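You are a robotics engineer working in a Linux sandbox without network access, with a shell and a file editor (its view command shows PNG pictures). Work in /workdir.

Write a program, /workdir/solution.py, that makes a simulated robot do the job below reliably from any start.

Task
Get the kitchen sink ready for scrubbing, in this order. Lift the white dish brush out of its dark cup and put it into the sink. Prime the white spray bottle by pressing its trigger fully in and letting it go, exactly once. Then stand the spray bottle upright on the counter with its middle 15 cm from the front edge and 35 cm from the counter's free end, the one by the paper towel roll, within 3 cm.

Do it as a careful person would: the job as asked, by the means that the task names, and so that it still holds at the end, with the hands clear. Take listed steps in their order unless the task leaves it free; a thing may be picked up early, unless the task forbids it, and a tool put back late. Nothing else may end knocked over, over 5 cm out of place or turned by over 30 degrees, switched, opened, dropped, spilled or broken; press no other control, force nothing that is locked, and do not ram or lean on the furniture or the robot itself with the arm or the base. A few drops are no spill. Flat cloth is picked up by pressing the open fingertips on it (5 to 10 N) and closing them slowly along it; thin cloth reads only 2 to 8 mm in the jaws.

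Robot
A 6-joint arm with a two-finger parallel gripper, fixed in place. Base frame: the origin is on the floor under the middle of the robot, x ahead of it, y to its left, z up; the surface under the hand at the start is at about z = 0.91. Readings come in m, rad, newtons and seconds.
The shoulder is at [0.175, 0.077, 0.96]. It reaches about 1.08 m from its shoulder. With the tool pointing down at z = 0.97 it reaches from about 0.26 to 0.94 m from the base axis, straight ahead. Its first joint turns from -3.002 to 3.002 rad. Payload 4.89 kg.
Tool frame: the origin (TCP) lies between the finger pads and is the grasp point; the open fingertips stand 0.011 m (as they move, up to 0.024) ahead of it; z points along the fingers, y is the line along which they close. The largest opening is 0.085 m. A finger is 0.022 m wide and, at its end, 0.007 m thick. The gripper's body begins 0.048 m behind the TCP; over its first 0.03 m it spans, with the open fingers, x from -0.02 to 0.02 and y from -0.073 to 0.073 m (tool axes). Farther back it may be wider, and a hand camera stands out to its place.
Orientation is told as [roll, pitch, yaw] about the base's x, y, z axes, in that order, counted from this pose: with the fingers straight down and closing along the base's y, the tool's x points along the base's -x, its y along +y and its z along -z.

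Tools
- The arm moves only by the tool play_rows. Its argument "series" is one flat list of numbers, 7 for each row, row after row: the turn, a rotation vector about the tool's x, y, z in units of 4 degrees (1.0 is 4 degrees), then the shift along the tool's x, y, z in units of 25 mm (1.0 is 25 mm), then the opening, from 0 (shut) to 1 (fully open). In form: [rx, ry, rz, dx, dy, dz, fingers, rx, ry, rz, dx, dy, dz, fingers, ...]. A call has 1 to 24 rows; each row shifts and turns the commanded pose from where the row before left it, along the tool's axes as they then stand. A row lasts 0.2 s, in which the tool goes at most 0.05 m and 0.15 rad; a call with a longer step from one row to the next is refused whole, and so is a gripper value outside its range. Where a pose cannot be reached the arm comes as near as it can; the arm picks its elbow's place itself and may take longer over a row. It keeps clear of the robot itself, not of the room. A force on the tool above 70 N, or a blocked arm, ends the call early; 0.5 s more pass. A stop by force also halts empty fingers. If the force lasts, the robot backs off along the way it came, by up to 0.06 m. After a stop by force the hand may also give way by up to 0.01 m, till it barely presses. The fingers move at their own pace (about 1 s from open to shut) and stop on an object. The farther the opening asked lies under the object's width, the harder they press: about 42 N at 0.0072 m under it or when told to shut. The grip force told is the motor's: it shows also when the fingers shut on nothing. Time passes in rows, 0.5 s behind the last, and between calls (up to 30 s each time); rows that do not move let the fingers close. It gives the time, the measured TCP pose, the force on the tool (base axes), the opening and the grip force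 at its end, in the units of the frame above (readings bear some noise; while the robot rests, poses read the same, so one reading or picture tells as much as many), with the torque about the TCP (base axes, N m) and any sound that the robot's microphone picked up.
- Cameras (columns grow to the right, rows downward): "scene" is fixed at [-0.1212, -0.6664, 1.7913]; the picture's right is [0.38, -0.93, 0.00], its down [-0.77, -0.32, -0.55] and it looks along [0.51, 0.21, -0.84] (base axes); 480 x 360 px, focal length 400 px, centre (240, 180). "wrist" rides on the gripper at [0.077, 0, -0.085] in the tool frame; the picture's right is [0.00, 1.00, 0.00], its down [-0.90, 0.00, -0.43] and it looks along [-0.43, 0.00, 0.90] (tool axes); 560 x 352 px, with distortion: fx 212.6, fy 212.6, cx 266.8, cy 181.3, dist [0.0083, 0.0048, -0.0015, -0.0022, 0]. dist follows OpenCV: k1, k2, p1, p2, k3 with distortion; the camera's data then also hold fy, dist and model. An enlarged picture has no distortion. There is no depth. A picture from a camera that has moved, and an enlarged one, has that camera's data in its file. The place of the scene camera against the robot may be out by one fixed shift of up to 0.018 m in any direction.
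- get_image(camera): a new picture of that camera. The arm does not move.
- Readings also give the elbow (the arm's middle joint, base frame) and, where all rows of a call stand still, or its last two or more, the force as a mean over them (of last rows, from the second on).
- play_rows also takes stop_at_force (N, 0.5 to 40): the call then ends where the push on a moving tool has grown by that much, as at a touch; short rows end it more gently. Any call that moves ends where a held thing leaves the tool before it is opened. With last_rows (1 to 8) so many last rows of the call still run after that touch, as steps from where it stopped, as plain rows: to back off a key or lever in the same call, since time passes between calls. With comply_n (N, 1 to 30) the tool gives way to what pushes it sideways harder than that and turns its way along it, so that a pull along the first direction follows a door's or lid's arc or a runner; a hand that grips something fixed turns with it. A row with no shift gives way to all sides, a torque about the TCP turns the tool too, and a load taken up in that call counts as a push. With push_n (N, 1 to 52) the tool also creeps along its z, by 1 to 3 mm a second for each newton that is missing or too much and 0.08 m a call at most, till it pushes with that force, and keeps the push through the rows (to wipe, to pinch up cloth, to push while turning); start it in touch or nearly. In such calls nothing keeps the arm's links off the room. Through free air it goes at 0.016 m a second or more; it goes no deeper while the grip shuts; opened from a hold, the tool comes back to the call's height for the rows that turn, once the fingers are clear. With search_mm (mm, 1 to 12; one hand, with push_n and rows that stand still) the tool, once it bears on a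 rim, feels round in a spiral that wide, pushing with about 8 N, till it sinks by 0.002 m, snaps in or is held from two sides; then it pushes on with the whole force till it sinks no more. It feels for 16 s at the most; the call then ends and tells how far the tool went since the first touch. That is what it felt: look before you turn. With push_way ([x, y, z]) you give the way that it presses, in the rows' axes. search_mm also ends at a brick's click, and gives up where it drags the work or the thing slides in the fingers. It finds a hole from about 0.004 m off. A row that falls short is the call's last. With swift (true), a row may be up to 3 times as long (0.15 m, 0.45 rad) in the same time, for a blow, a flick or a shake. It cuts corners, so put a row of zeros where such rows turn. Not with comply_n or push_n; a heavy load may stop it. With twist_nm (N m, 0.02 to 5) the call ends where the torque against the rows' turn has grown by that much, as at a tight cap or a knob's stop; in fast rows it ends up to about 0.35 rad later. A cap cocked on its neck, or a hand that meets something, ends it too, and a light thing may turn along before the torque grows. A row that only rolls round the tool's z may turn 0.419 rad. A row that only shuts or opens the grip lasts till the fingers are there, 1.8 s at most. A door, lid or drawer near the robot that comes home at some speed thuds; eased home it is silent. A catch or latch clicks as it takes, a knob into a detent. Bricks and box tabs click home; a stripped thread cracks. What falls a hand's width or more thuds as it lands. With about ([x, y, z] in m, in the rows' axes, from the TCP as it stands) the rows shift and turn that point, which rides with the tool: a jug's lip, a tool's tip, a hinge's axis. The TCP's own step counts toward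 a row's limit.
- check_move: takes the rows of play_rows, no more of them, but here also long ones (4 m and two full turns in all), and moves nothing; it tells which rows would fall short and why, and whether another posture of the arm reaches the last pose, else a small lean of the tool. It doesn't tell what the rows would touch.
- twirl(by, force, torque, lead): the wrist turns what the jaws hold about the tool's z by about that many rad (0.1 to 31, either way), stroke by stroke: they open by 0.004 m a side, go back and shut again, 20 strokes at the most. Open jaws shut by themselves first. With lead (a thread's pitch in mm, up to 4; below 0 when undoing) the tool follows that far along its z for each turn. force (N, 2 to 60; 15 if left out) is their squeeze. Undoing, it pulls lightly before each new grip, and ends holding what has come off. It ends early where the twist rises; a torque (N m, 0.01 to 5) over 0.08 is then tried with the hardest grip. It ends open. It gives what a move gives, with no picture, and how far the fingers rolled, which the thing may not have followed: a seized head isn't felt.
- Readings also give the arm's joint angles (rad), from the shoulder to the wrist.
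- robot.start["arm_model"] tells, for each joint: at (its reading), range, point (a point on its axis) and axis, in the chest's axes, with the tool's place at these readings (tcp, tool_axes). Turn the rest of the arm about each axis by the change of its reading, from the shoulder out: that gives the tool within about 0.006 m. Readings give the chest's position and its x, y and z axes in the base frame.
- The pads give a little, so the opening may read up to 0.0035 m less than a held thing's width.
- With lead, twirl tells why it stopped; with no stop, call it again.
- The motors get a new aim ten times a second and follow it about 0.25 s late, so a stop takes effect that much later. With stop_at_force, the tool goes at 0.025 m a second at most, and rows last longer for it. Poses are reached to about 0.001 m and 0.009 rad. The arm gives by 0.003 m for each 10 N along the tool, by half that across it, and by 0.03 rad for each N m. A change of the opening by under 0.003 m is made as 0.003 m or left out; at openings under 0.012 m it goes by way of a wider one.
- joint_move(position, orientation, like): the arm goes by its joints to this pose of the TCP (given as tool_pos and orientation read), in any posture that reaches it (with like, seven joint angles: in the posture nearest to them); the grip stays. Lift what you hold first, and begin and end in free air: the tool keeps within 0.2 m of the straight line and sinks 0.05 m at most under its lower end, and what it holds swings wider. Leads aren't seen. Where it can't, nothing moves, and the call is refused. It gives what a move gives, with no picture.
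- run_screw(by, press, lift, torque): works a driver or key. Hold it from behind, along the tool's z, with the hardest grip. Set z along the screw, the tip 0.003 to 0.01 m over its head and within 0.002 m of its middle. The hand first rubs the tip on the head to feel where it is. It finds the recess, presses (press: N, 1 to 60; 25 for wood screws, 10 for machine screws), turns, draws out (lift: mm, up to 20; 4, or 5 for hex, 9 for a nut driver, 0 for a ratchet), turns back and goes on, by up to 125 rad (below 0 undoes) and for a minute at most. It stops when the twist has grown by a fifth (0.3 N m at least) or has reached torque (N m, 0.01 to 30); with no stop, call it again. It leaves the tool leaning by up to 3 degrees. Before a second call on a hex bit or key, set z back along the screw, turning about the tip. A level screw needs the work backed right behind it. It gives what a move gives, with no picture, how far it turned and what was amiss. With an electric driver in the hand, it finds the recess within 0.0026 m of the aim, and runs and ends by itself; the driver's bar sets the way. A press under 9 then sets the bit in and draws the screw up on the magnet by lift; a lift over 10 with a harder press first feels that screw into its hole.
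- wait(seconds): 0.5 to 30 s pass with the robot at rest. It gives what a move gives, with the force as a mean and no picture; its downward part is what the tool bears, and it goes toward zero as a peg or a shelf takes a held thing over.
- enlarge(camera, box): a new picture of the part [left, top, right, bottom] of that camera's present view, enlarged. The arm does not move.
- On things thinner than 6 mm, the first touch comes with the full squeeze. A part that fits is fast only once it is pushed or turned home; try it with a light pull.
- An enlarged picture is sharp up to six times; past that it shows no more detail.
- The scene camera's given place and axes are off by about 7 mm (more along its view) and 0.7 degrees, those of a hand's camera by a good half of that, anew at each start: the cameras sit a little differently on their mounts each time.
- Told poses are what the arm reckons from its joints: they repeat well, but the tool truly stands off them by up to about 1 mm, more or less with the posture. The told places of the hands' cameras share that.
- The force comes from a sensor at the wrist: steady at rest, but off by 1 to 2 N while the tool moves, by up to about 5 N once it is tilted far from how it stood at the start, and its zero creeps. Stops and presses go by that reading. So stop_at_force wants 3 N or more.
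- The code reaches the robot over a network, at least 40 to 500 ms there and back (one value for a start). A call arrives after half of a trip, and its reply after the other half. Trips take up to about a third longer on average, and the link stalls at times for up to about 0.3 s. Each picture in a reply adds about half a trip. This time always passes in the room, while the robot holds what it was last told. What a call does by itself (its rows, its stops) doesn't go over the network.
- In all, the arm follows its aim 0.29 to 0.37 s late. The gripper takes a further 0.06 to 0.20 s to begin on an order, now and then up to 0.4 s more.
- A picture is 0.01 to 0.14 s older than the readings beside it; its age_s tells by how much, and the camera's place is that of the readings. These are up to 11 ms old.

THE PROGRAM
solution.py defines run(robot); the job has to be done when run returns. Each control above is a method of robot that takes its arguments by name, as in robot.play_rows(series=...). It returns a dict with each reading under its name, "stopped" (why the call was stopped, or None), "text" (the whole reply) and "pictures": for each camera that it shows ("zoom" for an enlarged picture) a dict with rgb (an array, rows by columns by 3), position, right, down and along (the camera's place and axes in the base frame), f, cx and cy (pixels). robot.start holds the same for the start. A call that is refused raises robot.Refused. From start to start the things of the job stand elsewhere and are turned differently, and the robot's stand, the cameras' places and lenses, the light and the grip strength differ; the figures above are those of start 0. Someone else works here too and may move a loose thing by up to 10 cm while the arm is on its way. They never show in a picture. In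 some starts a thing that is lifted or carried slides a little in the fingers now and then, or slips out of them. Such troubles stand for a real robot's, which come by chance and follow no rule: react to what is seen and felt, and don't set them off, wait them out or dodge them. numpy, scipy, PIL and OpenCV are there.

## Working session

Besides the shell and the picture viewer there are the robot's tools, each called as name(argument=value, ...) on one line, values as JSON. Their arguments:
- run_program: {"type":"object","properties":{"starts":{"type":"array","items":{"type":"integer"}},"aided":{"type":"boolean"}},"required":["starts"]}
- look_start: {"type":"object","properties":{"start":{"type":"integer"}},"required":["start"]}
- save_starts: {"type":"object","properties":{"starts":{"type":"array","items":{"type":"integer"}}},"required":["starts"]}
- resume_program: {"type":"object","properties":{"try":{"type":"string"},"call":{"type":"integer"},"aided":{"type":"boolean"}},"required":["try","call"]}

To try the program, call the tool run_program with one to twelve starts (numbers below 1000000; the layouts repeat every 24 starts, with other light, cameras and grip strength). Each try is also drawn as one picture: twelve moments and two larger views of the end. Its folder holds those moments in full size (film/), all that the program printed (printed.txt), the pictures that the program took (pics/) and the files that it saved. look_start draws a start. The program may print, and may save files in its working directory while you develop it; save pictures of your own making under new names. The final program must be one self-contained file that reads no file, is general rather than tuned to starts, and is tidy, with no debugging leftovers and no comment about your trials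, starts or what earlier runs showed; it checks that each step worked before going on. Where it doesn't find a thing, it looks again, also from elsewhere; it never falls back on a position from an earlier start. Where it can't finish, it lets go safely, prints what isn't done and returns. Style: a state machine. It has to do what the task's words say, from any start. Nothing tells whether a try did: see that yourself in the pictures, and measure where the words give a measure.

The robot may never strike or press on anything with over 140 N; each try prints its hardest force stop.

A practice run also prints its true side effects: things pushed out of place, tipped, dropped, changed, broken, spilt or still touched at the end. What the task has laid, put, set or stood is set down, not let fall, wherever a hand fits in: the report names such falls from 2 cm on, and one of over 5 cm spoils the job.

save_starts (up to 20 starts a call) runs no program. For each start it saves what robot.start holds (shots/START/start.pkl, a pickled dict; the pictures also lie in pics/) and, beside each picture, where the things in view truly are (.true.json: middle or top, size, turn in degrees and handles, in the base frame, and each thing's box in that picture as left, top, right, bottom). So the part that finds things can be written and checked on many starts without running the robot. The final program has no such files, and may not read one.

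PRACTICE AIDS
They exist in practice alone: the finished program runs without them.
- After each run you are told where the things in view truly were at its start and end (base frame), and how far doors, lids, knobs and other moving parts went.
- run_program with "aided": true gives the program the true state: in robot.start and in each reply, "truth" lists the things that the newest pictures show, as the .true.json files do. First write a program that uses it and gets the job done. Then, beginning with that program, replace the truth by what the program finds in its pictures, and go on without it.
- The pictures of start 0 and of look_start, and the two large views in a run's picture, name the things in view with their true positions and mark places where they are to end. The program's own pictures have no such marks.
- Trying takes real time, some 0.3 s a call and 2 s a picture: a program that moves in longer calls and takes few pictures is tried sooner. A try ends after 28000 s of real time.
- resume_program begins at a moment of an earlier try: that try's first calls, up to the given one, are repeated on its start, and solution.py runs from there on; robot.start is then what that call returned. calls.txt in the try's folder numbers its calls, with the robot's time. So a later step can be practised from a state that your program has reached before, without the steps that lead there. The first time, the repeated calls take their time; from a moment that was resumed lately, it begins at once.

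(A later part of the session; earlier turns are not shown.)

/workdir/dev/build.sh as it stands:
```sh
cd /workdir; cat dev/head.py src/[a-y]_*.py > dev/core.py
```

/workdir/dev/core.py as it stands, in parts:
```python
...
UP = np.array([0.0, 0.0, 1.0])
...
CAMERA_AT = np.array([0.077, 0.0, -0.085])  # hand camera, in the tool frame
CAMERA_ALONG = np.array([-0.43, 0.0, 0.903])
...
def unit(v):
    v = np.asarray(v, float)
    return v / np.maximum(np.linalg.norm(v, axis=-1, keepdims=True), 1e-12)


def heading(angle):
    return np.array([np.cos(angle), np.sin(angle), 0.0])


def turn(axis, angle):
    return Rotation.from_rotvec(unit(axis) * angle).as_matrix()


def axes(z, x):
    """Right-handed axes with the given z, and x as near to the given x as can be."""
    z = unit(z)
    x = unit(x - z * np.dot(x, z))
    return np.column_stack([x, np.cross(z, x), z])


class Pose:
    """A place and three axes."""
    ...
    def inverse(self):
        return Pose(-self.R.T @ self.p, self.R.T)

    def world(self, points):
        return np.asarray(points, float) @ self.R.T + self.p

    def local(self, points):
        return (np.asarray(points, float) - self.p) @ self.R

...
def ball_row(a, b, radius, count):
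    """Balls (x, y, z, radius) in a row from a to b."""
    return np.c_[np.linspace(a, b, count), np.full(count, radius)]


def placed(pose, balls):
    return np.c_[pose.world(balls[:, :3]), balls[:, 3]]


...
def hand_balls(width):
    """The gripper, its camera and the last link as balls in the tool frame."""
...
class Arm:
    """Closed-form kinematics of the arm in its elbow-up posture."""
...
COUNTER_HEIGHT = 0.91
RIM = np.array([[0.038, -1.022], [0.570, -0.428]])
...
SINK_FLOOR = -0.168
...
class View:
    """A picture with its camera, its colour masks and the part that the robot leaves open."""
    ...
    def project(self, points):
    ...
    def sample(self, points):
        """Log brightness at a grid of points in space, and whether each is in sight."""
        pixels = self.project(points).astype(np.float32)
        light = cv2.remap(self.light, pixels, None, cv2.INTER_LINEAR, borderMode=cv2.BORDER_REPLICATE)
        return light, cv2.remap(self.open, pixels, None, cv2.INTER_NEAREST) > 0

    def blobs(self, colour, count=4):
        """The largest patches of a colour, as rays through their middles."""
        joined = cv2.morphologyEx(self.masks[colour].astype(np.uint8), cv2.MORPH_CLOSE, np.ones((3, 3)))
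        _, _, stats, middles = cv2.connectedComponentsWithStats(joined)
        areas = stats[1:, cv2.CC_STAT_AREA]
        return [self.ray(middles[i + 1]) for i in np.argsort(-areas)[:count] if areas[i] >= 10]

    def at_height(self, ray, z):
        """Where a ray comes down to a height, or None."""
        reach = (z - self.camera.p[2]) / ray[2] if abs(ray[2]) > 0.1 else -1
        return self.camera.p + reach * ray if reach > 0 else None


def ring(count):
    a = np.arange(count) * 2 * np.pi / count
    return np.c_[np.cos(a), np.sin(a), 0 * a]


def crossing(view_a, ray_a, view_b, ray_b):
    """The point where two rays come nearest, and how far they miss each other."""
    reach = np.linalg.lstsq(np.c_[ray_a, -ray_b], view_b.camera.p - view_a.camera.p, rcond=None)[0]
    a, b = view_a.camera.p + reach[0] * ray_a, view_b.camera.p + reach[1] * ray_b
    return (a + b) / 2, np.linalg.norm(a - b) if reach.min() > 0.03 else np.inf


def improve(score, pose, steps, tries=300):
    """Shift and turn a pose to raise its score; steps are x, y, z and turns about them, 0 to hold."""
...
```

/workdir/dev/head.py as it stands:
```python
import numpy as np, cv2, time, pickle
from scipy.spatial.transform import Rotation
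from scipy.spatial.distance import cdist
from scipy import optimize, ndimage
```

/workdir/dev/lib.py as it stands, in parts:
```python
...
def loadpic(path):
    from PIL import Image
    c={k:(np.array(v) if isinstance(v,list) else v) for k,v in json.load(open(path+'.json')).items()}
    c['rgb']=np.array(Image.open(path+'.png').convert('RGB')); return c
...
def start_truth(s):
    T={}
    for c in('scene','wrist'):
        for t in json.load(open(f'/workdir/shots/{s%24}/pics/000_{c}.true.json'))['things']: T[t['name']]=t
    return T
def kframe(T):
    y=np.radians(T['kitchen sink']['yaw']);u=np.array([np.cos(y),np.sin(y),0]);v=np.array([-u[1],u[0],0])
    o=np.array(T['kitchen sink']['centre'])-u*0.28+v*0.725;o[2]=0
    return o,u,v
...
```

```bash
cd /workdir && cat > src/d_things.py <<'E'
# ---------------------------------------------------------------- finding the things

PLAIN, TINTED, EITHER = 0, 1, 2


def lathe(*levels):
    """A convex part from level ellipses, each given as (z, radius along x, radius along y)."""
    return np.vstack([ring(16) * (a, b, 0) + UP * z for z, a, b in levels])


def slab(half_width, *corners):
    """A convex part from its side outline, given as (x, z) corners."""
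    return np.array([(x, side * half_width, z) for x, z in corners for side in (-1, 1)])


# The bottle's frame: origin in the middle of its base, x toward the nozzle, z up.
BOTTLE_PARTS = [
    (lathe((0.0, 0.056, 0.032), (0.08, 0.056, 0.032)), EITHER),  # the label has some orange
    (lathe((0.085, 0.052, 0.028), (0.115, 0.044, 0.025), (0.17, 0.018, 0.017)), PLAIN),
    (lathe((0.17, 0.014, 0.014), (0.203, 0.014, 0.014)), PLAIN),
    (lathe((0.203, 0.0168, 0.0168), (0.223, 0.0168, 0.0168)), TINTED),  # collar
    (lathe((0.223, 0.011, 0.011), (0.237, 0.011, 0.011)), TINTED),
    (slab(0.013, (-0.02, 0.263), (-0.032, 0.256), (-0.04, 0.228), (-0.035, 0.224), (-0.014, 0.236)), PLAIN),
    (slab(0.013, (-0.024, 0.263), (0.012, 0.267), (0.012, 0.237), (-0.018, 0.236)), PLAIN),
    (slab(0.013, (0.012, 0.267), (0.044, 0.268), (0.044, 0.248), (0.012, 0.237)), PLAIN),
    (slab(0.008, (0.044, 0.249), (0.044, 0.265), (0.058, 0.265), (0.058, 0.249)), TINTED),  # nozzle
    (slab(0.008, (0.031, 0.242), (0.039, 0.245), (0.0465, 0.216), (0.039, 0.215)), TINTED),  # trigger
    (slab(0.008, (0.039, 0.215), (0.0465, 0.216), (0.045, 0.198), (0.038, 0.198)), TINTED)]
BOTTLE_HEAD = np.array([0.02, 0.0, 0.23])
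BOTTLE_BODY = np.vstack([ball_row((x, 0, 0.03), (x, 0, 0.10), 0.031, 3) for x in (-0.025, 0, 0.025)]
                        + [[(0, 0, 0.135, 0.034), (0, 0, 0.16, 0.022)]])
BOTTLE_TOP = np.vstack([ball_row((-0.028, 0, 0.24), (0.046, 0, 0.256), 0.02, 5),
                        [(0, 0, 0.19, 0.018), (0, 0, 0.215, 0.02), (0.042, 0, 0.225, 0.014),
                         (0.042, 0, 0.205, 0.012)]])

# The brush's frame: origin in the middle of its head, x out of the bristles, the handle toward -z.
FACING_X = np.array([[0.0, 0, 1], [0, 1, 0], [-1, 0, 0]])
BRUSH_PARTS = [(lathe((0.0, 0.028, 0.028), (0.0185, 0.027, 0.027)) @ FACING_X.T, TINTED),
               (lathe((-0.011, 0.034, 0.034), (0.0, 0.034, 0.034)) @ FACING_X.T, PLAIN)]
HANDLE_WAY = unit([-0.228, 0.0, -0.974])
HANDLE_RADIUS = 0.0085
WHITE_END, BRUSH_END = 0.103, 0.212


def on_handle(distance):
    """The point on the handle's axis at this distance from where it leaves the head."""
    return np.array([-0.007, 0.0, -0.025]) + np.multiply.outer(distance, HANDLE_WAY)


BRUSH_HEAD = np.vstack([np.c_[(ring(8) * 0.024 - 0.005 * UP) @ FACING_X.T, np.full(8, 0.011)],
                        np.c_[(ring(6) * 0.017 + 0.008 * UP) @ FACING_X.T, np.full(6, 0.013)]])
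BRUSH_HANDLE = ball_row(on_handle(0.01), on_handle(BRUSH_END - 0.008), 0.01, 12)


class Silhouette:
    """Scores a thing's pose by how its tinted parts cover their colour in the views."""

    def __init__(self, views, parts, colour, centre, radius):
        self.points = np.vstack([points for points, _ in parts])
        self.splits = np.cumsum([len(points) for points, _ in parts])[:-1]
        self.middles = np.array([points.mean(0) for points, _ in parts])
        self.kinds = [kind for _, kind in parts]
        self.crops = []
        for view in views:
            window = view.window(centre, radius)
            if window is not None:
                low, high = window
                stride = int((high - low).max() // 220) + 1
                part = np.s_[low[1]:high[1]:stride, low[0]:high[0]:stride]
                self.crops.append((view, low, stride, view.masks[colour][part], view.open[part] > 0))

    def counts(self, pose):
        """For each view: pixels where model and colour agree, and where either is present."""
        points, middles = pose.world(self.points), pose.world(self.middles)
        counts = []
        for view, low, stride, seen, in_sight in self.crops:
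            corners = np.split(((view.project(points) - low) * (16 / stride)).astype(np.int32), self.splits)
            drawn = np.zeros(seen.shape, np.uint8)
            for i in np.argsort(-np.linalg.norm(middles - view.camera.p, axis=1)):
                cv2.fillConvexPoly(drawn, cv2.convexHull(corners[i]), self.kinds[i], cv2.LINE_8, 4)
            tinted = drawn == TINTED
            counts.append((np.count_nonzero(tinted & seen),
                           np.count_nonzero(tinted & in_sight | seen & (drawn != EITHER))))
        return np.array(counts).reshape(-1, 2)

    def score(self, pose):
        counts = self.counts(pose)
        return (counts[:, 0] / (counts[:, 1] + 5)).mean() if len(counts) else 0.0


def fit_bottle(views, guess, height_step=0.003):
    """Refine the pose of the upright bottle; returns it with its score."""
    match = Silhouette(views, BOTTLE_PARTS, "orange", guess.world(BOTTLE_HEAD), 0.075)
    pose, score = guess, 0.0
    for scale in (2.0, 0.7):
        pose, score = improve(match.score, pose, np.array([0.003, 0.003, height_step, 0, 0, 0.08]) * scale)
    return pose, score


def over_counter(kitchen, point, margin=0.03):
    x, y, _ = kitchen.local(point)
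    return -margin < x < 0.6 and RIM[0, 1] < y < margin


def find_bottle(views, kitchen):
    """The upright bottle, by its orange collar, trigger and nozzle; returns pose and score."""
    guesses = []
    for view in views:
        for ray in view.blobs("orange"):
            spot = view.at_height(ray, COUNTER_HEIGHT + BOTTLE_HEAD[2])
            if spot is None or not over_counter(kitchen, spot):
                continue
            match = Silhouette(views, BOTTLE_PARTS, "orange", spot, 0.085)
            for angle in np.arange(12) * np.pi / 6:
                for ahead in (0.0, 0.02, 0.045):
                    R = turn(UP, angle)
                    pose = Pose(spot - R @ (ahead, 0, BOTTLE_HEAD[2]), R)
                    guesses.append((match.score(pose), pose))
    guesses.sort(key=lambda g: -g[0])
    return max((fit_bottle(views, pose) for _, pose in guesses[:4]), key=lambda f: f[1], default=(None, 0.0))


def handle_score(views, brush):
    """Is there a pale bar with two edges where the handle should be, and a dark grip beyond it?"""
    white = brush.world(on_handle(np.linspace(0.02, WHITE_END - 0.006, 12)))
    black = brush.world(on_handle(np.linspace(WHITE_END + 0.006, BRUSH_END - 0.01, 12)))
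    line = np.vstack([white, black])
    offsets = np.array([-1.6, -0.5, 0, 0.5, 1.6])[:, None, None] * HANDLE_RADIUS
    total = 0.0
    for view in views:
        across = unit(np.cross(brush.R @ HANDLE_WAY, line - view.camera.p))
        light, seen = view.sample(line + offsets * across)
        dark = np.clip((np.log(70) - light[1:4].mean(0)) / 0.6, 0, 1)
        steps = np.tanh(np.stack([light[1] - light[0], light[3] - light[4]]) / 0.3)
        pale_bar = (1 - dark) * (0.3 + 0.7 * np.abs(steps).mean(0))
        dark_bar = dark * (0.5 - 0.5 * np.minimum(steps, 0).mean(0))
        total += (np.r_[pale_bar[:12], dark_bar[12:]] * seen[2]).mean()
    return total / len(views)


def fit_brush(views, guess, size=1.0):
    """Refine the brush's pose by its bristles and its handle; returns it with the bristles' score."""
    match = Silhouette(views, BRUSH_PARTS, "purple", guess.p, 0.06)
    pose = guess
    for scale in (size, size / 3):
        pose, _ = improve(lambda trial: match.score(trial) + handle_score(views, trial), pose,
                          np.array([0.004, 0.004, 0.004, 0.05, 0.05, 0.05]) * scale)
    return pose, match.score(pose)


def brush_at(views, spot):
    """The best pose of a brush whose bristles are near this spot."""
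    match = Silhouette(views, BRUSH_PARTS, "purple", spot, 0.06)
    faces = [heading(a) * np.cos(b) + UP * np.sin(b)
             for a in np.arange(8) * np.pi / 4 for b in (-1.2, -0.5, 0, 0.5, 1.2)]
    guesses = [axes(face, UP) @ FACING_X.T for face in faces]
    guesses = sorted((Pose(spot - 0.012 * R[:, 0], R) for R in guesses), key=lambda g: -match.score(g))
    found = []
    for guess in guesses[:5]:
        head, _ = improve(match.score, guess, [0.005, 0.005, 0.005, 0.2, 0.2, 0.2], tries=150)
        rolled = [Pose(head.p, turn(head.R[:, 0], a) @ head.R) for a in np.radians(np.arange(0, 360, 3))]
        pose, score = fit_brush(views, max(rolled, key=lambda r: handle_score(views, r)))
        found.append((score + handle_score(views, pose), pose, score))
    return max(found, key=lambda f: f[0])[1:]


def crossings(views, colour, kitchen):
    """Spots over the counter where rays to this colour meet, the best first."""
    spots = []
    for a, b in itertools.combinations(views, 2):
        for ray_a, ray_b in itertools.product(a.blobs(colour), b.blobs(colour)):
            spot, miss = crossing(a, ray_a, b, ray_b)
            if (miss < 0.04 and ray_a @ ray_b < 0.99 and over_counter(kitchen, spot)
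                    and SINK_FLOOR - 0.03 < spot[2] - COUNTER_HEIGHT < 0.3):
                spots.append((miss, spot))
    return [spot for _, spot in sorted(spots, key=lambda s: s[0])]


E
cat >> dev/head.py <<'E'
import itertools
E
sh dev/build.sh; cat > dev/dv.py <<'E'
import sys; sys.path.insert(0,'/workdir/dev')
from core import *
import lib
def truthK(s):
    T=lib.start_truth(s);o,u,v=lib.kframe(T);return Pose(o+UP*0.91,np.c_[u,v,UP]),T
def mkview(path,width=0.085):
    c=lib.loadpic(path);C=Pose(c['position'],np.column_stack([c[k] for k in('right','down','along')]))
    T=Pose(CAMERA_AT,np.column_stack([[0,1,0],[-0.903,0,-0.43],CAMERA_ALONG]))
    balls=placed(C@T.inverse(),hand_balls(width)) if 'scene' not in path and c['position'][2]<1.495 else []
    v=View(c,balls);v.rgb=c['rgb'];return v
def draw(v,pose,parts,extra=None,mask=None,hid=True):
    im=v.rgb.copy()
    if mask: im[cv2.morphologyEx(v.masks[mask].astype(np.uint8),cv2.MORPH_GRADIENT,np.ones((2,2)))>0]=(255,255,0)
    if hid: im[cv2.morphologyEx(v.open,cv2.MORPH_GRADIENT,np.ones((2,2)))>0]=(0,100,255)
    if pose is not None:
        for P,l in parts: cv2.polylines(im,[cv2.convexHull(np.rint(v.project(pose.world(P))).astype(np.int32))],True,(0,255,0) if l==1 else (0,160,160))
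    return im
HP=[(np.vstack([on_handle(a)+ring(12)@axes(HANDLE_WAY,np.array([1.,0,0])).T*HANDLE_RADIUS for a in ab]),0) for ab in((0,WHITE_END),(WHITE_END,BRUSH_END))]
def sheet(ims,cols=3,out='dev/m.png',scale=1):
    h=max(i.shape[0] for i in ims);w=max(i.shape[1] for i in ims);M=np.zeros((h*((len(ims)+cols-1)//cols),w*cols,3),np.uint8)
    for k,i in enumerate(ims): M[k//cols*h:k//cols*h+i.shape[0],k%cols*w:k%cols*w+i.shape[1]]=i
    if scale!=1: M=cv2.resize(M,None,fx=scale,fy=scale,interpolation=cv2.INTER_AREA)
    cv2.imwrite(out,M[...,::-1])
def desc(K,P):
    L=K.inverse()@P;return f"p={np.round(L.p,4)} x={np.round(L.R[:,0],3)} z={np.round(L.R[:,2],3)}"
E
cat > dev/t2.py <<'E'
from dv import *
K,T=truthK(0)
V=[mkview('runs/004_start0/pics/'+x) for x in('006_zoom','012_zoom','027_zoom')]
t=time.time();p,s=find_bottle(V,K);print(desc(K,p),s,time.time()-t)
ims=[draw(v,p,BOTTLE_PARTS,mask='orange')[::-1,::-1] for v in V]
V=[mkview('runs/004_start0/pics/'+x) for x in('015_zoom','020_zoom','026_wrist')]
t=time.time();sp=crossings(V[:2],'purple',K);print(K.local(sp));p,s=brush_at(V[:2],sp[0]);print(desc(K,p),s,handle_score(V,p),time.time()-t)
ims+=[draw(v,p,BRUSH_PARTS+HP,mask='purple')[::-1,::-1] for v in V]
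sheet(ims)
for s in range(24):
    K,T=truthK(s);st=pickle.load(open(f'shots/{s}/start.pkl','rb'));arm=Arm(st);P=Pose(*lib.pose(st))
    V=[View(c,arm.balls(P,0.085)) for c in st['pictures'].values()]
    t=time.time();p,sc=find_bottle(V[:1],K)
    print(s,np.round((p.world([0.002,0,0.135])-T['spray bottle']['centre'])*1000),round(np.degrees(np.arctan2(*(K.R.T@p.R[:,0])[:2]*[1,-1]))),round(sc,2),round(time.time()-t,1),end=' | ')
E
python3 dev/t2.py
```

```text
p=[ 0.1928 -0.1907 -0.0008] x=[ 0.034 -0.999  0.   ] z=[0. 0. 1.] 0.7016425488382046 0.32054686546325684
[[ 0.25454668 -0.39726909  0.2255925 ]]
p=[ 0.2768 -0.3996  0.2228] x=[-0.863  0.501 -0.069] z=[-0.18  -0.176  0.968] 0.7894702327977892 0.6160272831546775 0.7601590156555176
0 [ 23.  12. -10.] -2 0.66 0.1 | 1 [39. 14. -7.] -3 0.6 0.1 | 2 [12. -5. -7.] -5 0.52 0.1 | 3 [ 1.  5. 10.] 8 0.69 0.1 | 4 [-2.  9. -8.] -2 0.65 0.1 | 5 [ 16. -20.   2.] -158 0.43 0.1 | 6 [ 13.  -1. -15.] -3 0.64 0.1 | 7 [-24. -11.  10.] 9 0.72 0.1 | 8 [ 4. -9. -7.] -2 0.66 0.1 | 9 [  8. -23.  -4.] 4 0.68 0.1 | 10 [12. -0. -9.] 6 0.45 0.1 | 11 [ 29.  12. -15.] 0 0.55 0.1 | 12 [-30. -50.   2.] -157 0.47 0.1 | 13 [ 24.  20. -11.] -3 0.54 0.1 | 14 [30. 40. -4.] 9 0.74 0.1 | 15 [40. 53. -3.] 3 0.75 0.1 | 16 [32. 40. -6.] 2 0.61 0.1 | 17 [59.  7. -8.] -4 0.73 0.1 | 18 [ 26.   1. -23.] -5 0.65 0.1 | 19 [  6.  26. -16.] -6 0.62 0.1 | 20 [ 15.  -9. -12.] -1 0.7 0.1 | 21 [38. 20. -2.] -4 0.76 0.1 | 22 [29. 25. -7.] 3 0.58 0.1 | 23 [28. 14. -7.] -3 0.72 0.1 | 
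```

View /workdir/dev/m.png

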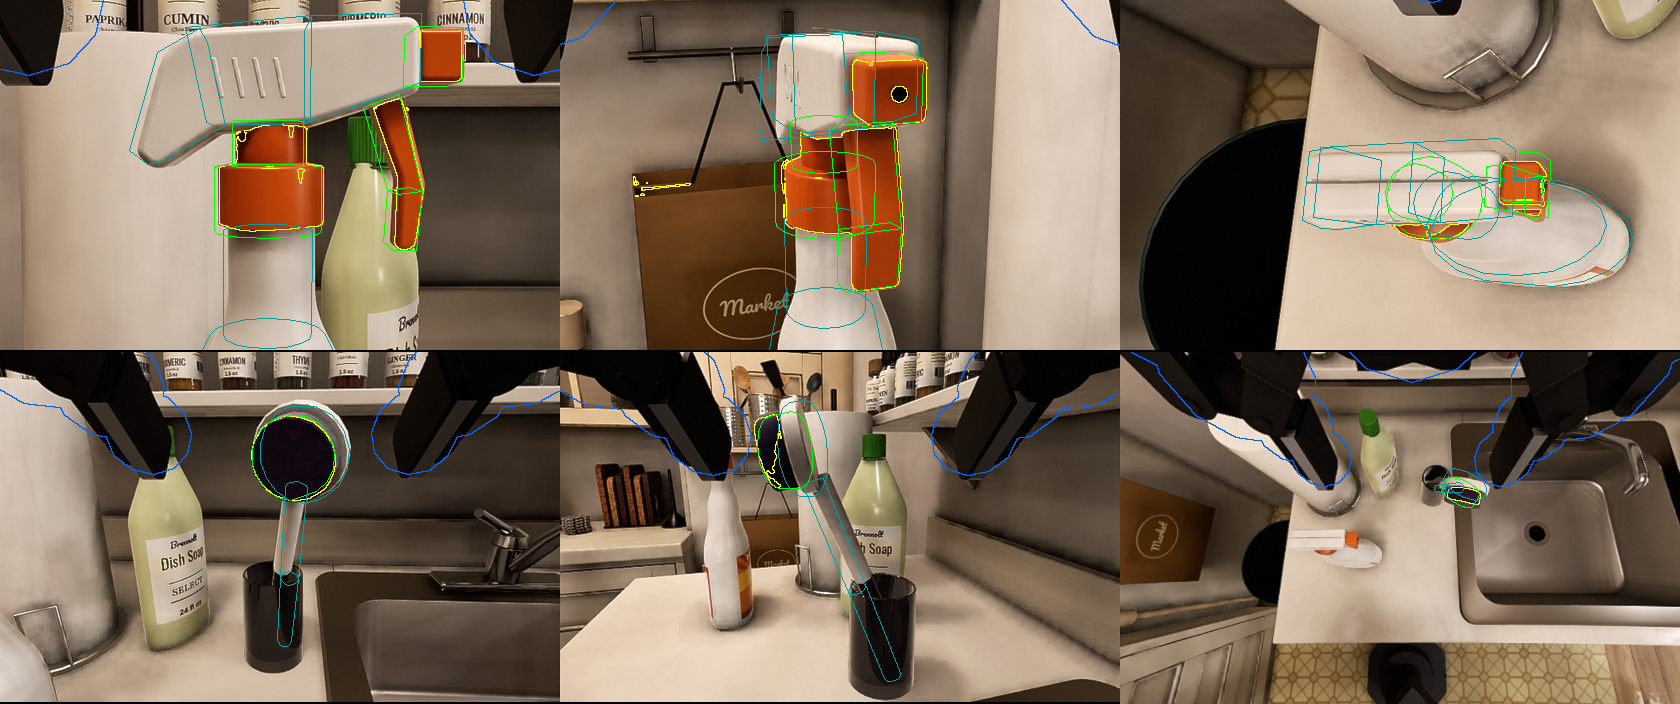

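```bash
cd /workdir && ls -la . dev src runs shots | head -120 && cat src/a_geom.py src/b_arm.py
```

```text
.:
total 36
drwxr-xr-x  8 agent agent 4096 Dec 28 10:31 .
drwxr-xr-x 22 root  root  4096 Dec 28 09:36 ..
drwxr-xr-x  3 agent agent 4096 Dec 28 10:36 dev
drwxr-xr-x  2 agent agent 4096 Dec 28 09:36 pics
drwxr-xr-x 10 agent agent 4096 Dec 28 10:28 runs
drwxr-xr-x 26 agent agent 4096 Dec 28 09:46 shots
-rw-r--r--  1 agent agent 2363 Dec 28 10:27 solution.py
drwxr-xr-x  2 agent agent 4096 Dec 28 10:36 src
drwxr-xr-x  3 agent agent 4096 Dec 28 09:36 start0

dev:
total 16224
drwxr-xr-x 3 agent agent    4096 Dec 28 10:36 .
drwxr-xr-x 8 agent agent    4096 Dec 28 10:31 ..
drwxr-xr-x 2 agent agent    4096 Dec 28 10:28 __pycache__
-rw-r--r-- 1 agent agent      58 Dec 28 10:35 build.sh
-rw-r--r-- 1 agent agent    1229 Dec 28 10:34 col.py
-rw-r--r-- 1 agent agent   28870 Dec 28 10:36 core.py
-rw-r--r-- 1 agent agent    1665 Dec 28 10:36 dv.py
-rw-r--r-- 1 agent agent    1902 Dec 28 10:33 fitb.py
-rw-r--r-- 1 agent agent    1659 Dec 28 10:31 g1.py
-rw-r--r-- 1 agent agent     177 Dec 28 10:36 head.py
-rw-r--r-- 1 agent agent    6349 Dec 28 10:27 lib.py
-rw-r--r-- 1 agent agent 1616965 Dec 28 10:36 m.png
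-rw-r--r-- 1 agent agent 1484603 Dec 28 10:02 m2.png
-rw-r--r-- 1 agent agent 3341203 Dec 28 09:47 m_scene0.png
-rw-r--r-- 1 agent agent 3508837 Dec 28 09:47 m_scene1.png
-rw-r--r-- 1 agent agent 3305052 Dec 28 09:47 m_wrist0.png
-rw-r--r-- 1 agent agent 3214168 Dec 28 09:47 m_wrist1.png
-rw-r--r-- 1 agent agent    1151 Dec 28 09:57 meas.py
-rw-r--r-- 1 agent agent     610 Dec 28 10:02 meas2.py
-rw-r--r-- 1 agent agent     679 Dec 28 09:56 mont.py
-rw-r--r-- 1 agent agent     671 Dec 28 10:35 t1.py
-rw-r--r-- 1 agent agent     969 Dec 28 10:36 t2.py
-rw-r--r-- 1 agent agent     880 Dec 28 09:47 tab.py
-rw-r--r-- 1 agent agent   29521 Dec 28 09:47 tab.txt

runs:
total 40
drwxr-xr-x 10 agent agent 4096 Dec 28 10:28 .
drwxr-xr-x  8 agent agent 4096 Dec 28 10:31 ..
drwxr-xr-x  4 agent agent 4096 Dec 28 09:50 003_start0
drwxr-xr-x  4 agent agent 4096 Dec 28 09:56 004_start0
drwxr-xr-x  4 agent agent 4096 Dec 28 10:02 005_start9
drwxr-xr-x  4 agent agent 4096 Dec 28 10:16 006_start0
drwxr-xr-x  4 agent agent 4096 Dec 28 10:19 007_start0
drwxr-xr-x  4 agent agent 4096 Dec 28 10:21 008_start17
drwxr-xr-x  4 agent agent 4096 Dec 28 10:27 009_start0
drwxr-xr-x  4 agent agent 4096 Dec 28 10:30 010_start0

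shots:
total 104
drwxr-xr-x 26 agent agent 4096 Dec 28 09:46 .
drwxr-xr-x  8 agent agent 4096 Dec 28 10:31 ..
drwxr-xr-x  3 agent agent 4096 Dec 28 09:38 0
drwxr-xr-x  3 agent agent 4096 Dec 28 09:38 1
drwxr-xr-x  3 agent agent 4096 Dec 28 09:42 10
drwxr-xr-x  3 agent agent 4096 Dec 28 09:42 11
drwxr-xr-x  3 agent agent 4096 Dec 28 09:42 12
drwxr-xr-x  3 agent agent 4096 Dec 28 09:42 13
drwxr-xr-x  3 agent agent 4096 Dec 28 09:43 14
drwxr-xr-x  3 agent agent 4096 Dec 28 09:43 15
drwxr-xr-x  3 agent agent 4096 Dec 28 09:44 16
drwxr-xr-x  3 agent agent 4096 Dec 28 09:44 17
drwxr-xr-x  3 agent agent 4096 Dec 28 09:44 18
drwxr-xr-x  3 agent agent 4096 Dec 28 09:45 19
drwxr-xr-x  3 agent agent 4096 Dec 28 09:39 2
drwxr-xr-x  3 agent agent 4096 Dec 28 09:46 20
drwxr-xr-x  3 agent agent 4096 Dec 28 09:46 21
drwxr-xr-x  3 agent agent 4096 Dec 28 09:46 22
drwxr-xr-x  3 agent agent 4096 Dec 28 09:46 23
drwxr-xr-x  3 agent agent 4096 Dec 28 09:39 3
drwxr-xr-x  3 agent agent 4096 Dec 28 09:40 4
drwxr-xr-x  3 agent agent 4096 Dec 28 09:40 5
drwxr-xr-x  3 agent agent 4096 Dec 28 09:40 6
drwxr-xr-x  3 agent agent 4096 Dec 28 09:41 7
drwxr-xr-x  3 agent agent 4096 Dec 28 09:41 8
drwxr-xr-x  3 agent agent 4096 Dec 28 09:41 9

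src:
total 44
drwxr-xr-x 2 agent agent 4096 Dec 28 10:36 .
drwxr-xr-x 8 agent agent 4096 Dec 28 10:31 ..
-rw-r--r-- 1 agent agent 2575 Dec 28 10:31 a_geom.py
-rw-r--r-- 1 agent agent 7958 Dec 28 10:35 b_arm.py
-rw-r--r-- 1 agent agent 8972 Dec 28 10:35 c_see.py
-rw-r--r-- 1 agent agent 9188 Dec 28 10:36 d_things.py
# ---------------------------------------------------------------- geometry

UP = np.array([0.0, 0.0, 1.0])
TOOL_DOWN = np.diag([-1.0, 1.0, -1.0])      # tool axes at orientation [0, 0, 0]
CAMERA_AT = np.array([0.077, 0.0, -0.085])  # hand camera, in the tool frame
CAMERA_ALONG = np.array([-0.43, 0.0, 0.903])
MAX_WIDTH = 0.085


def unit(v):
    v = np.asarray(v, float)
    return v / np.maximum(np.linalg.norm(v, axis=-1, keepdims=True), 1e-12)


def heading(angle):
    return np.array([np.cos(angle), np.sin(angle), 0.0])


def turn(axis, angle):
    return Rotation.from_rotvec(unit(axis) * angle).as_matrix()


def axes(z, x):
    """Right-handed axes with the given z, and x as near to the given x as can be."""
    z = unit(z)
    x = unit(x - z * np.dot(x, z))
    return np.column_stack([x, np.cross(z, x), z])


class Pose:
    """A place and three axes."""

    def __init__(self, p, R):
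        self.p, self.R = np.asarray(p, float), np.asarray(R, float)

    def __matmul__(self, other):
        return Pose(self.p + self.R @ other.p, self.R @ other.R)

    def inverse(self):
        return Pose(-self.R.T @ self.p, self.R.T)

    def world(self, points):
        return np.asarray(points, float) @ self.R.T + self.p

    def local(self, points):
        return (np.asarray(points, float) - self.p) @ self.R

    def shifted(self, shift):
        return Pose(self.p + shift, self.R)

    def backed(self, distance):
        return self.shifted(-distance * self.R[:, 2])

    def rotation_to(self, other):
        return Rotation.from_matrix(self.R.T @ other.R).as_rotvec()

    def gap(self, other):
        return np.linalg.norm(other.p - self.p), np.linalg.norm(self.rotation_to(other))


def between(a, b, step, angle_step):
    """Places and axes at even steps from pose a to pose b, both included."""
    distance, angle = a.gap(b)
    count = max(1, int(np.ceil(max(distance / step, angle / angle_step))))
    t = np.linspace(0, 1, count + 1)[:, None]
    return a.p + t * (b.p - a.p), a.R @ Rotation.from_rotvec(t * a.rotation_to(b)).as_matrix()


def viewpoint(eye, target, camera_side):
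    """The tool pose whose camera looks from eye at target, mounted toward camera_side."""
    R = axes(target - eye, camera_side) @ axes(CAMERA_ALONG, np.array([1.0, 0, 0])).T
    return Pose(eye - R @ CAMERA_AT, R)


def ball_row(a, b, radius, count):
    """Balls (x, y, z, radius) in a row from a to b."""
    return np.c_[np.linspace(a, b, count), np.full(count, radius)]


def placed(pose, balls):
    return np.c_[pose.world(balls[:, :3]), balls[:, 3]]


# ---------------------------------------------------------------- the arm and the room

def hand_balls(width):
    """The gripper, its camera and the last link as balls in the tool frame."""
    balls = [(0, 0, -0.07, 0.024), (0, 0, -0.10, 0.04), (0, 0, -0.135, 0.042),
             (0, 0, -0.17, 0.042), (0, 0, -0.205, 0.044), (0, 0, -0.242, 0.046),
             (0, 0, -0.27, 0.042), (0.086, 0, -0.103, 0.028), (0.055, 0, -0.125, 0.022)]
    tip = 0.013 - 0.15 * width
    for side in (-1, 1):
        balls += [(0, side * (width / 2 + 0.004), tip, 0.011),
                  (0, side * (width / 2 + 0.008), tip - 0.02, 0.012),
                  (0, side * (width / 2 + 0.014), -0.04, 0.018),
                  (0, side * (0.036 + 0.2 * width), -0.065, 0.022)]
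    return np.array(balls)


class Arm:
    """Closed-form kinematics of the arm in its elbow-up posture."""

    def __init__(self, start):
        model = start["arm_model"]
        point = np.array(model["point"]) + start["chest position"]
        lateral, wrist_axis = unit(model["axis"][1]), unit(model["axis"][5])
        self.foot = point[0]
        self.shoulder_out = (point[1] - point[0]) @ lateral
        self.forearm_out = (point[4] - point[0]) @ lateral
        self.wrist_out = (point[5] - point[0]) @ lateral
        self.upper = np.linalg.norm(np.cross(point[3] - point[1], lateral))
        self.fore = np.linalg.norm(np.cross(point[4] - point[3], lateral))
        self.link = abs((point[6] - point[5]) @ wrist_axis)
        self.hand = np.linalg.norm(np.cross(
            np.add(model["tcp"], start["chest position"]) - point[5], wrist_axis))
        self.limits = np.array(model["range"])[[0, 1, 3, 4, 5, 6]]
        self.limits[2, 0] = 0.15             # keep off the stretched elbow
        self.limits[4] = 0.25, np.pi - 0.25  # and off the straight wrist

    def solve(self, p, R):
        """Joint angles and link balls for an array of tool poses."""
        x, z = R[:, :, 0], R[:, :, 2]
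        wrist = p - self.hand * z - self.foot
        reach = np.hypot(wrist[:, 0], wrist[:, 1])
        q1 = np.arctan2(wrist[:, 1], wrist[:, 0]) - np.arcsin(np.minimum(self.wrist_out / reach, 1))
        ahead = np.c_[np.cos(q1), np.sin(q1), 0 * q1]
        lateral = np.cross(UP, ahead)
        q5 = np.arccos(np.clip((z * lateral).sum(1), -1, 1))
        link = unit(np.cross(z, lateral))
        knee = wrist - self.link * link
        r, h = (knee * ahead).sum(1), knee[:, 2]
        q3 = np.arccos(np.clip((r * r + h * h - self.upper ** 2 - self.fore ** 2)
                               / (2 * self.upper * self.fore), -1, 1))
        q2 = np.arctan2(r, h) - np.arctan2(self.fore * np.sin(q3), self.upper + self.fore * np.cos(q3))
        q4 = q2 + q3 + np.pi / 2 - np.arctan2((link * ahead).sum(1), link[:, 2])
        q4 = (q4 - self.limits[3].mean() + np.pi) % (2 * np.pi) + self.limits[3].mean() - np.pi
        q6 = np.arctan2((x * np.cross(link, z)).sum(1), -(x * link).sum(1))
        elbow = self.upper * (ahead * np.sin(q2)[:, None] + UP * np.cos(q2)[:, None])
        fore_start = elbow + lateral * self.forearm_out
        fore_end = knee + lateral * (self.forearm_out - self.wrist_out)
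        balls = [(knee + link * t, 0.044) for t in (-0.025, 0.015, 0.055)]
        balls += [(fore_end + lateral * t, 0.044) for t in (-0.025, 0.02, 0.07)]
        balls += [(fore_start + t * (fore_end - fore_start), 0.046) for t in np.arange(1, 9) / 9]
        balls += [(fore_start, 0.062), (elbow + lateral * self.shoulder_out, 0.07)]
        centres = np.stack([c for c, _ in balls], 1) + self.foot
        return np.c_[q1, q2, q3, q4, q5, q6], centres, np.array([radius for _, radius in balls])

    def pose(self, q):
        """The tool's pose at these joint angles."""
        ahead = heading(q[0])
        lateral = np.cross(UP, ahead)
        upper, fore, link = (ahead * np.sin(a) + UP * np.cos(a)
                             for a in (q[1], q[1] + q[2], q[1] + q[2] - q[3] + np.pi / 2))
        z = lateral * np.cos(q[4]) + np.cross(lateral, link) * np.sin(q[4])
        x = np.cross(link, z) * np.sin(q[5]) - link * np.cos(q[5])
        return Pose(self.foot + self.upper * upper + self.fore * fore + self.link * link
                    + self.wrist_out * lateral + self.hand * z, axes(z, x))

    def angles(self, pose):
        return self.solve(pose.p[None], pose.R[None])[0][0]

    def balls(self, pose, width):
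        """The whole arm and hand as balls in the base frame."""
        _, centres, radii = self.solve(pose.p[None], pose.R[None])
        return np.vstack([np.c_[centres[0], radii], placed(pose, hand_balls(width))])

    def slack(self, q):
        """How far the nearest joint is from its end, for each row of q."""
        return np.minimum(q - self.limits[:, 0], self.limits[:, 1] - q).min(1)


# The kitchen's frame: the origin is the counter's corner between front edge and free end;
# x points to the wall, y out over the free end, z up. Boxes are (low corner, high corner).
COUNTER_HEIGHT = 0.91
RIM = np.array([[0.038, -1.022], [0.570, -0.428]])
BOWL = np.array([[0.080, -0.980], [0.480, -0.470]])
SINK_FLOOR = -0.168
FURNITURE = np.array([
    [[0.00, -0.47, -0.9], [0.70, 0.00, 0.0]],         # counter: free end,
    [[0.00, -1.00, -0.9], [0.08, -0.40, 0.002]],      # front of the sink,
    [[0.48, -1.00, -0.9], [0.70, -0.40, 0.002]],      # behind it,
    [[0.00, -1.60, -0.9], [0.70, -0.98, 0.002]],      # beyond it
    [[0.00, -1.00, -0.9], [0.70, -0.40, SINK_FLOOR]],
    [[0.60, -1.60, -0.9], [0.90, 0.60, 1.5]],         # wall
    [[0.425, -1.30, 0.265], [0.70, 0.00, 0.40]],      # spice shelf
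    [[0.36, -1.60, 0.55], [0.70, 0.00, 1.5]],         # wall cabinet
    [[0.275, -0.745, 0.13], [0.55, -0.705, 0.195]],   # spout
    [[0.40, -0.745, 0.06], [0.55, -0.705, 0.195]],
    [[0.48, -0.83, 0.0], [0.58, -0.62, 0.15]],        # tap
    [[0.03, -1.60, 0.0], [0.60, -1.02, 0.30]],        # dish rack
    [[0.29, -0.19, 0.0], [0.60, -0.03, 0.29]],        # paper towel stand
    [[0.355, -0.12, 0.0], [0.38, -0.095, 0.335]],
])
MAST_HEAD = np.array([[[-0.20, -0.31, 1.47], [0.02, -0.20, 1.60]]])  # the robot's own, base frame


def box_distance(points, boxes):
    out = np.maximum(boxes[:, 0] - points[..., None, :], points[..., None, :] - boxes[:, 1])
    return (np.linalg.norm(np.maximum(out, 0), axis=-1) + np.minimum(out.max(-1), 0)).min(-1)


class Space:
    """Tells how clear of the furniture and of loose things the arm, hand and load stay."""

    def __init__(self, arm, kitchen, things, width, load=None):
        self.arm, self.kitchen = arm, kitchen
        self.things = np.vstack([[[0, 0, -9, 0]]] + list(things))
        self.hand = hand_balls(width) if load is None else np.vstack([hand_balls(width), load])

    def clearance(self, p, R):
        """The clearance at each pose; it also shrinks as a joint nears its end."""
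        q, centres, radii = self.arm.solve(p, R)
        centres = np.hstack([centres, p[:, None] + np.einsum("nij,kj->nki", R, self.hand[:, :3])])
        radii = np.r_[radii, self.hand[:, 3]]
        to_things = cdist(centres.reshape(-1, 3), self.things[:, :3]) - self.things[:, 3]
        distance = np.minimum(box_distance(self.kitchen.local(centres), FURNITURE),
                              to_things.min(1).reshape(len(p), -1))
        distance = np.minimum(distance, box_distance(centres, MAST_HEAD))
        clear = np.minimum((distance - radii).min(1), 0.2 * self.arm.slack(q))
        return clear, q

    def along(self, poses):
        """The clearance at short steps along straight moves through the poses."""
        legs = [between(a, b, 0.015, 0.06) for a, b in zip(poses, poses[1:] or poses)]
        clear, q = self.clearance(np.vstack([p for p, _ in legs]), np.vstack([R for _, R in legs]))
        clear[1:][np.abs(np.diff(q, axis=0)).max(1) > 0.35] = -1.0
        return clear

    def least(self, *poses):
        return self.along(poses).min()
```

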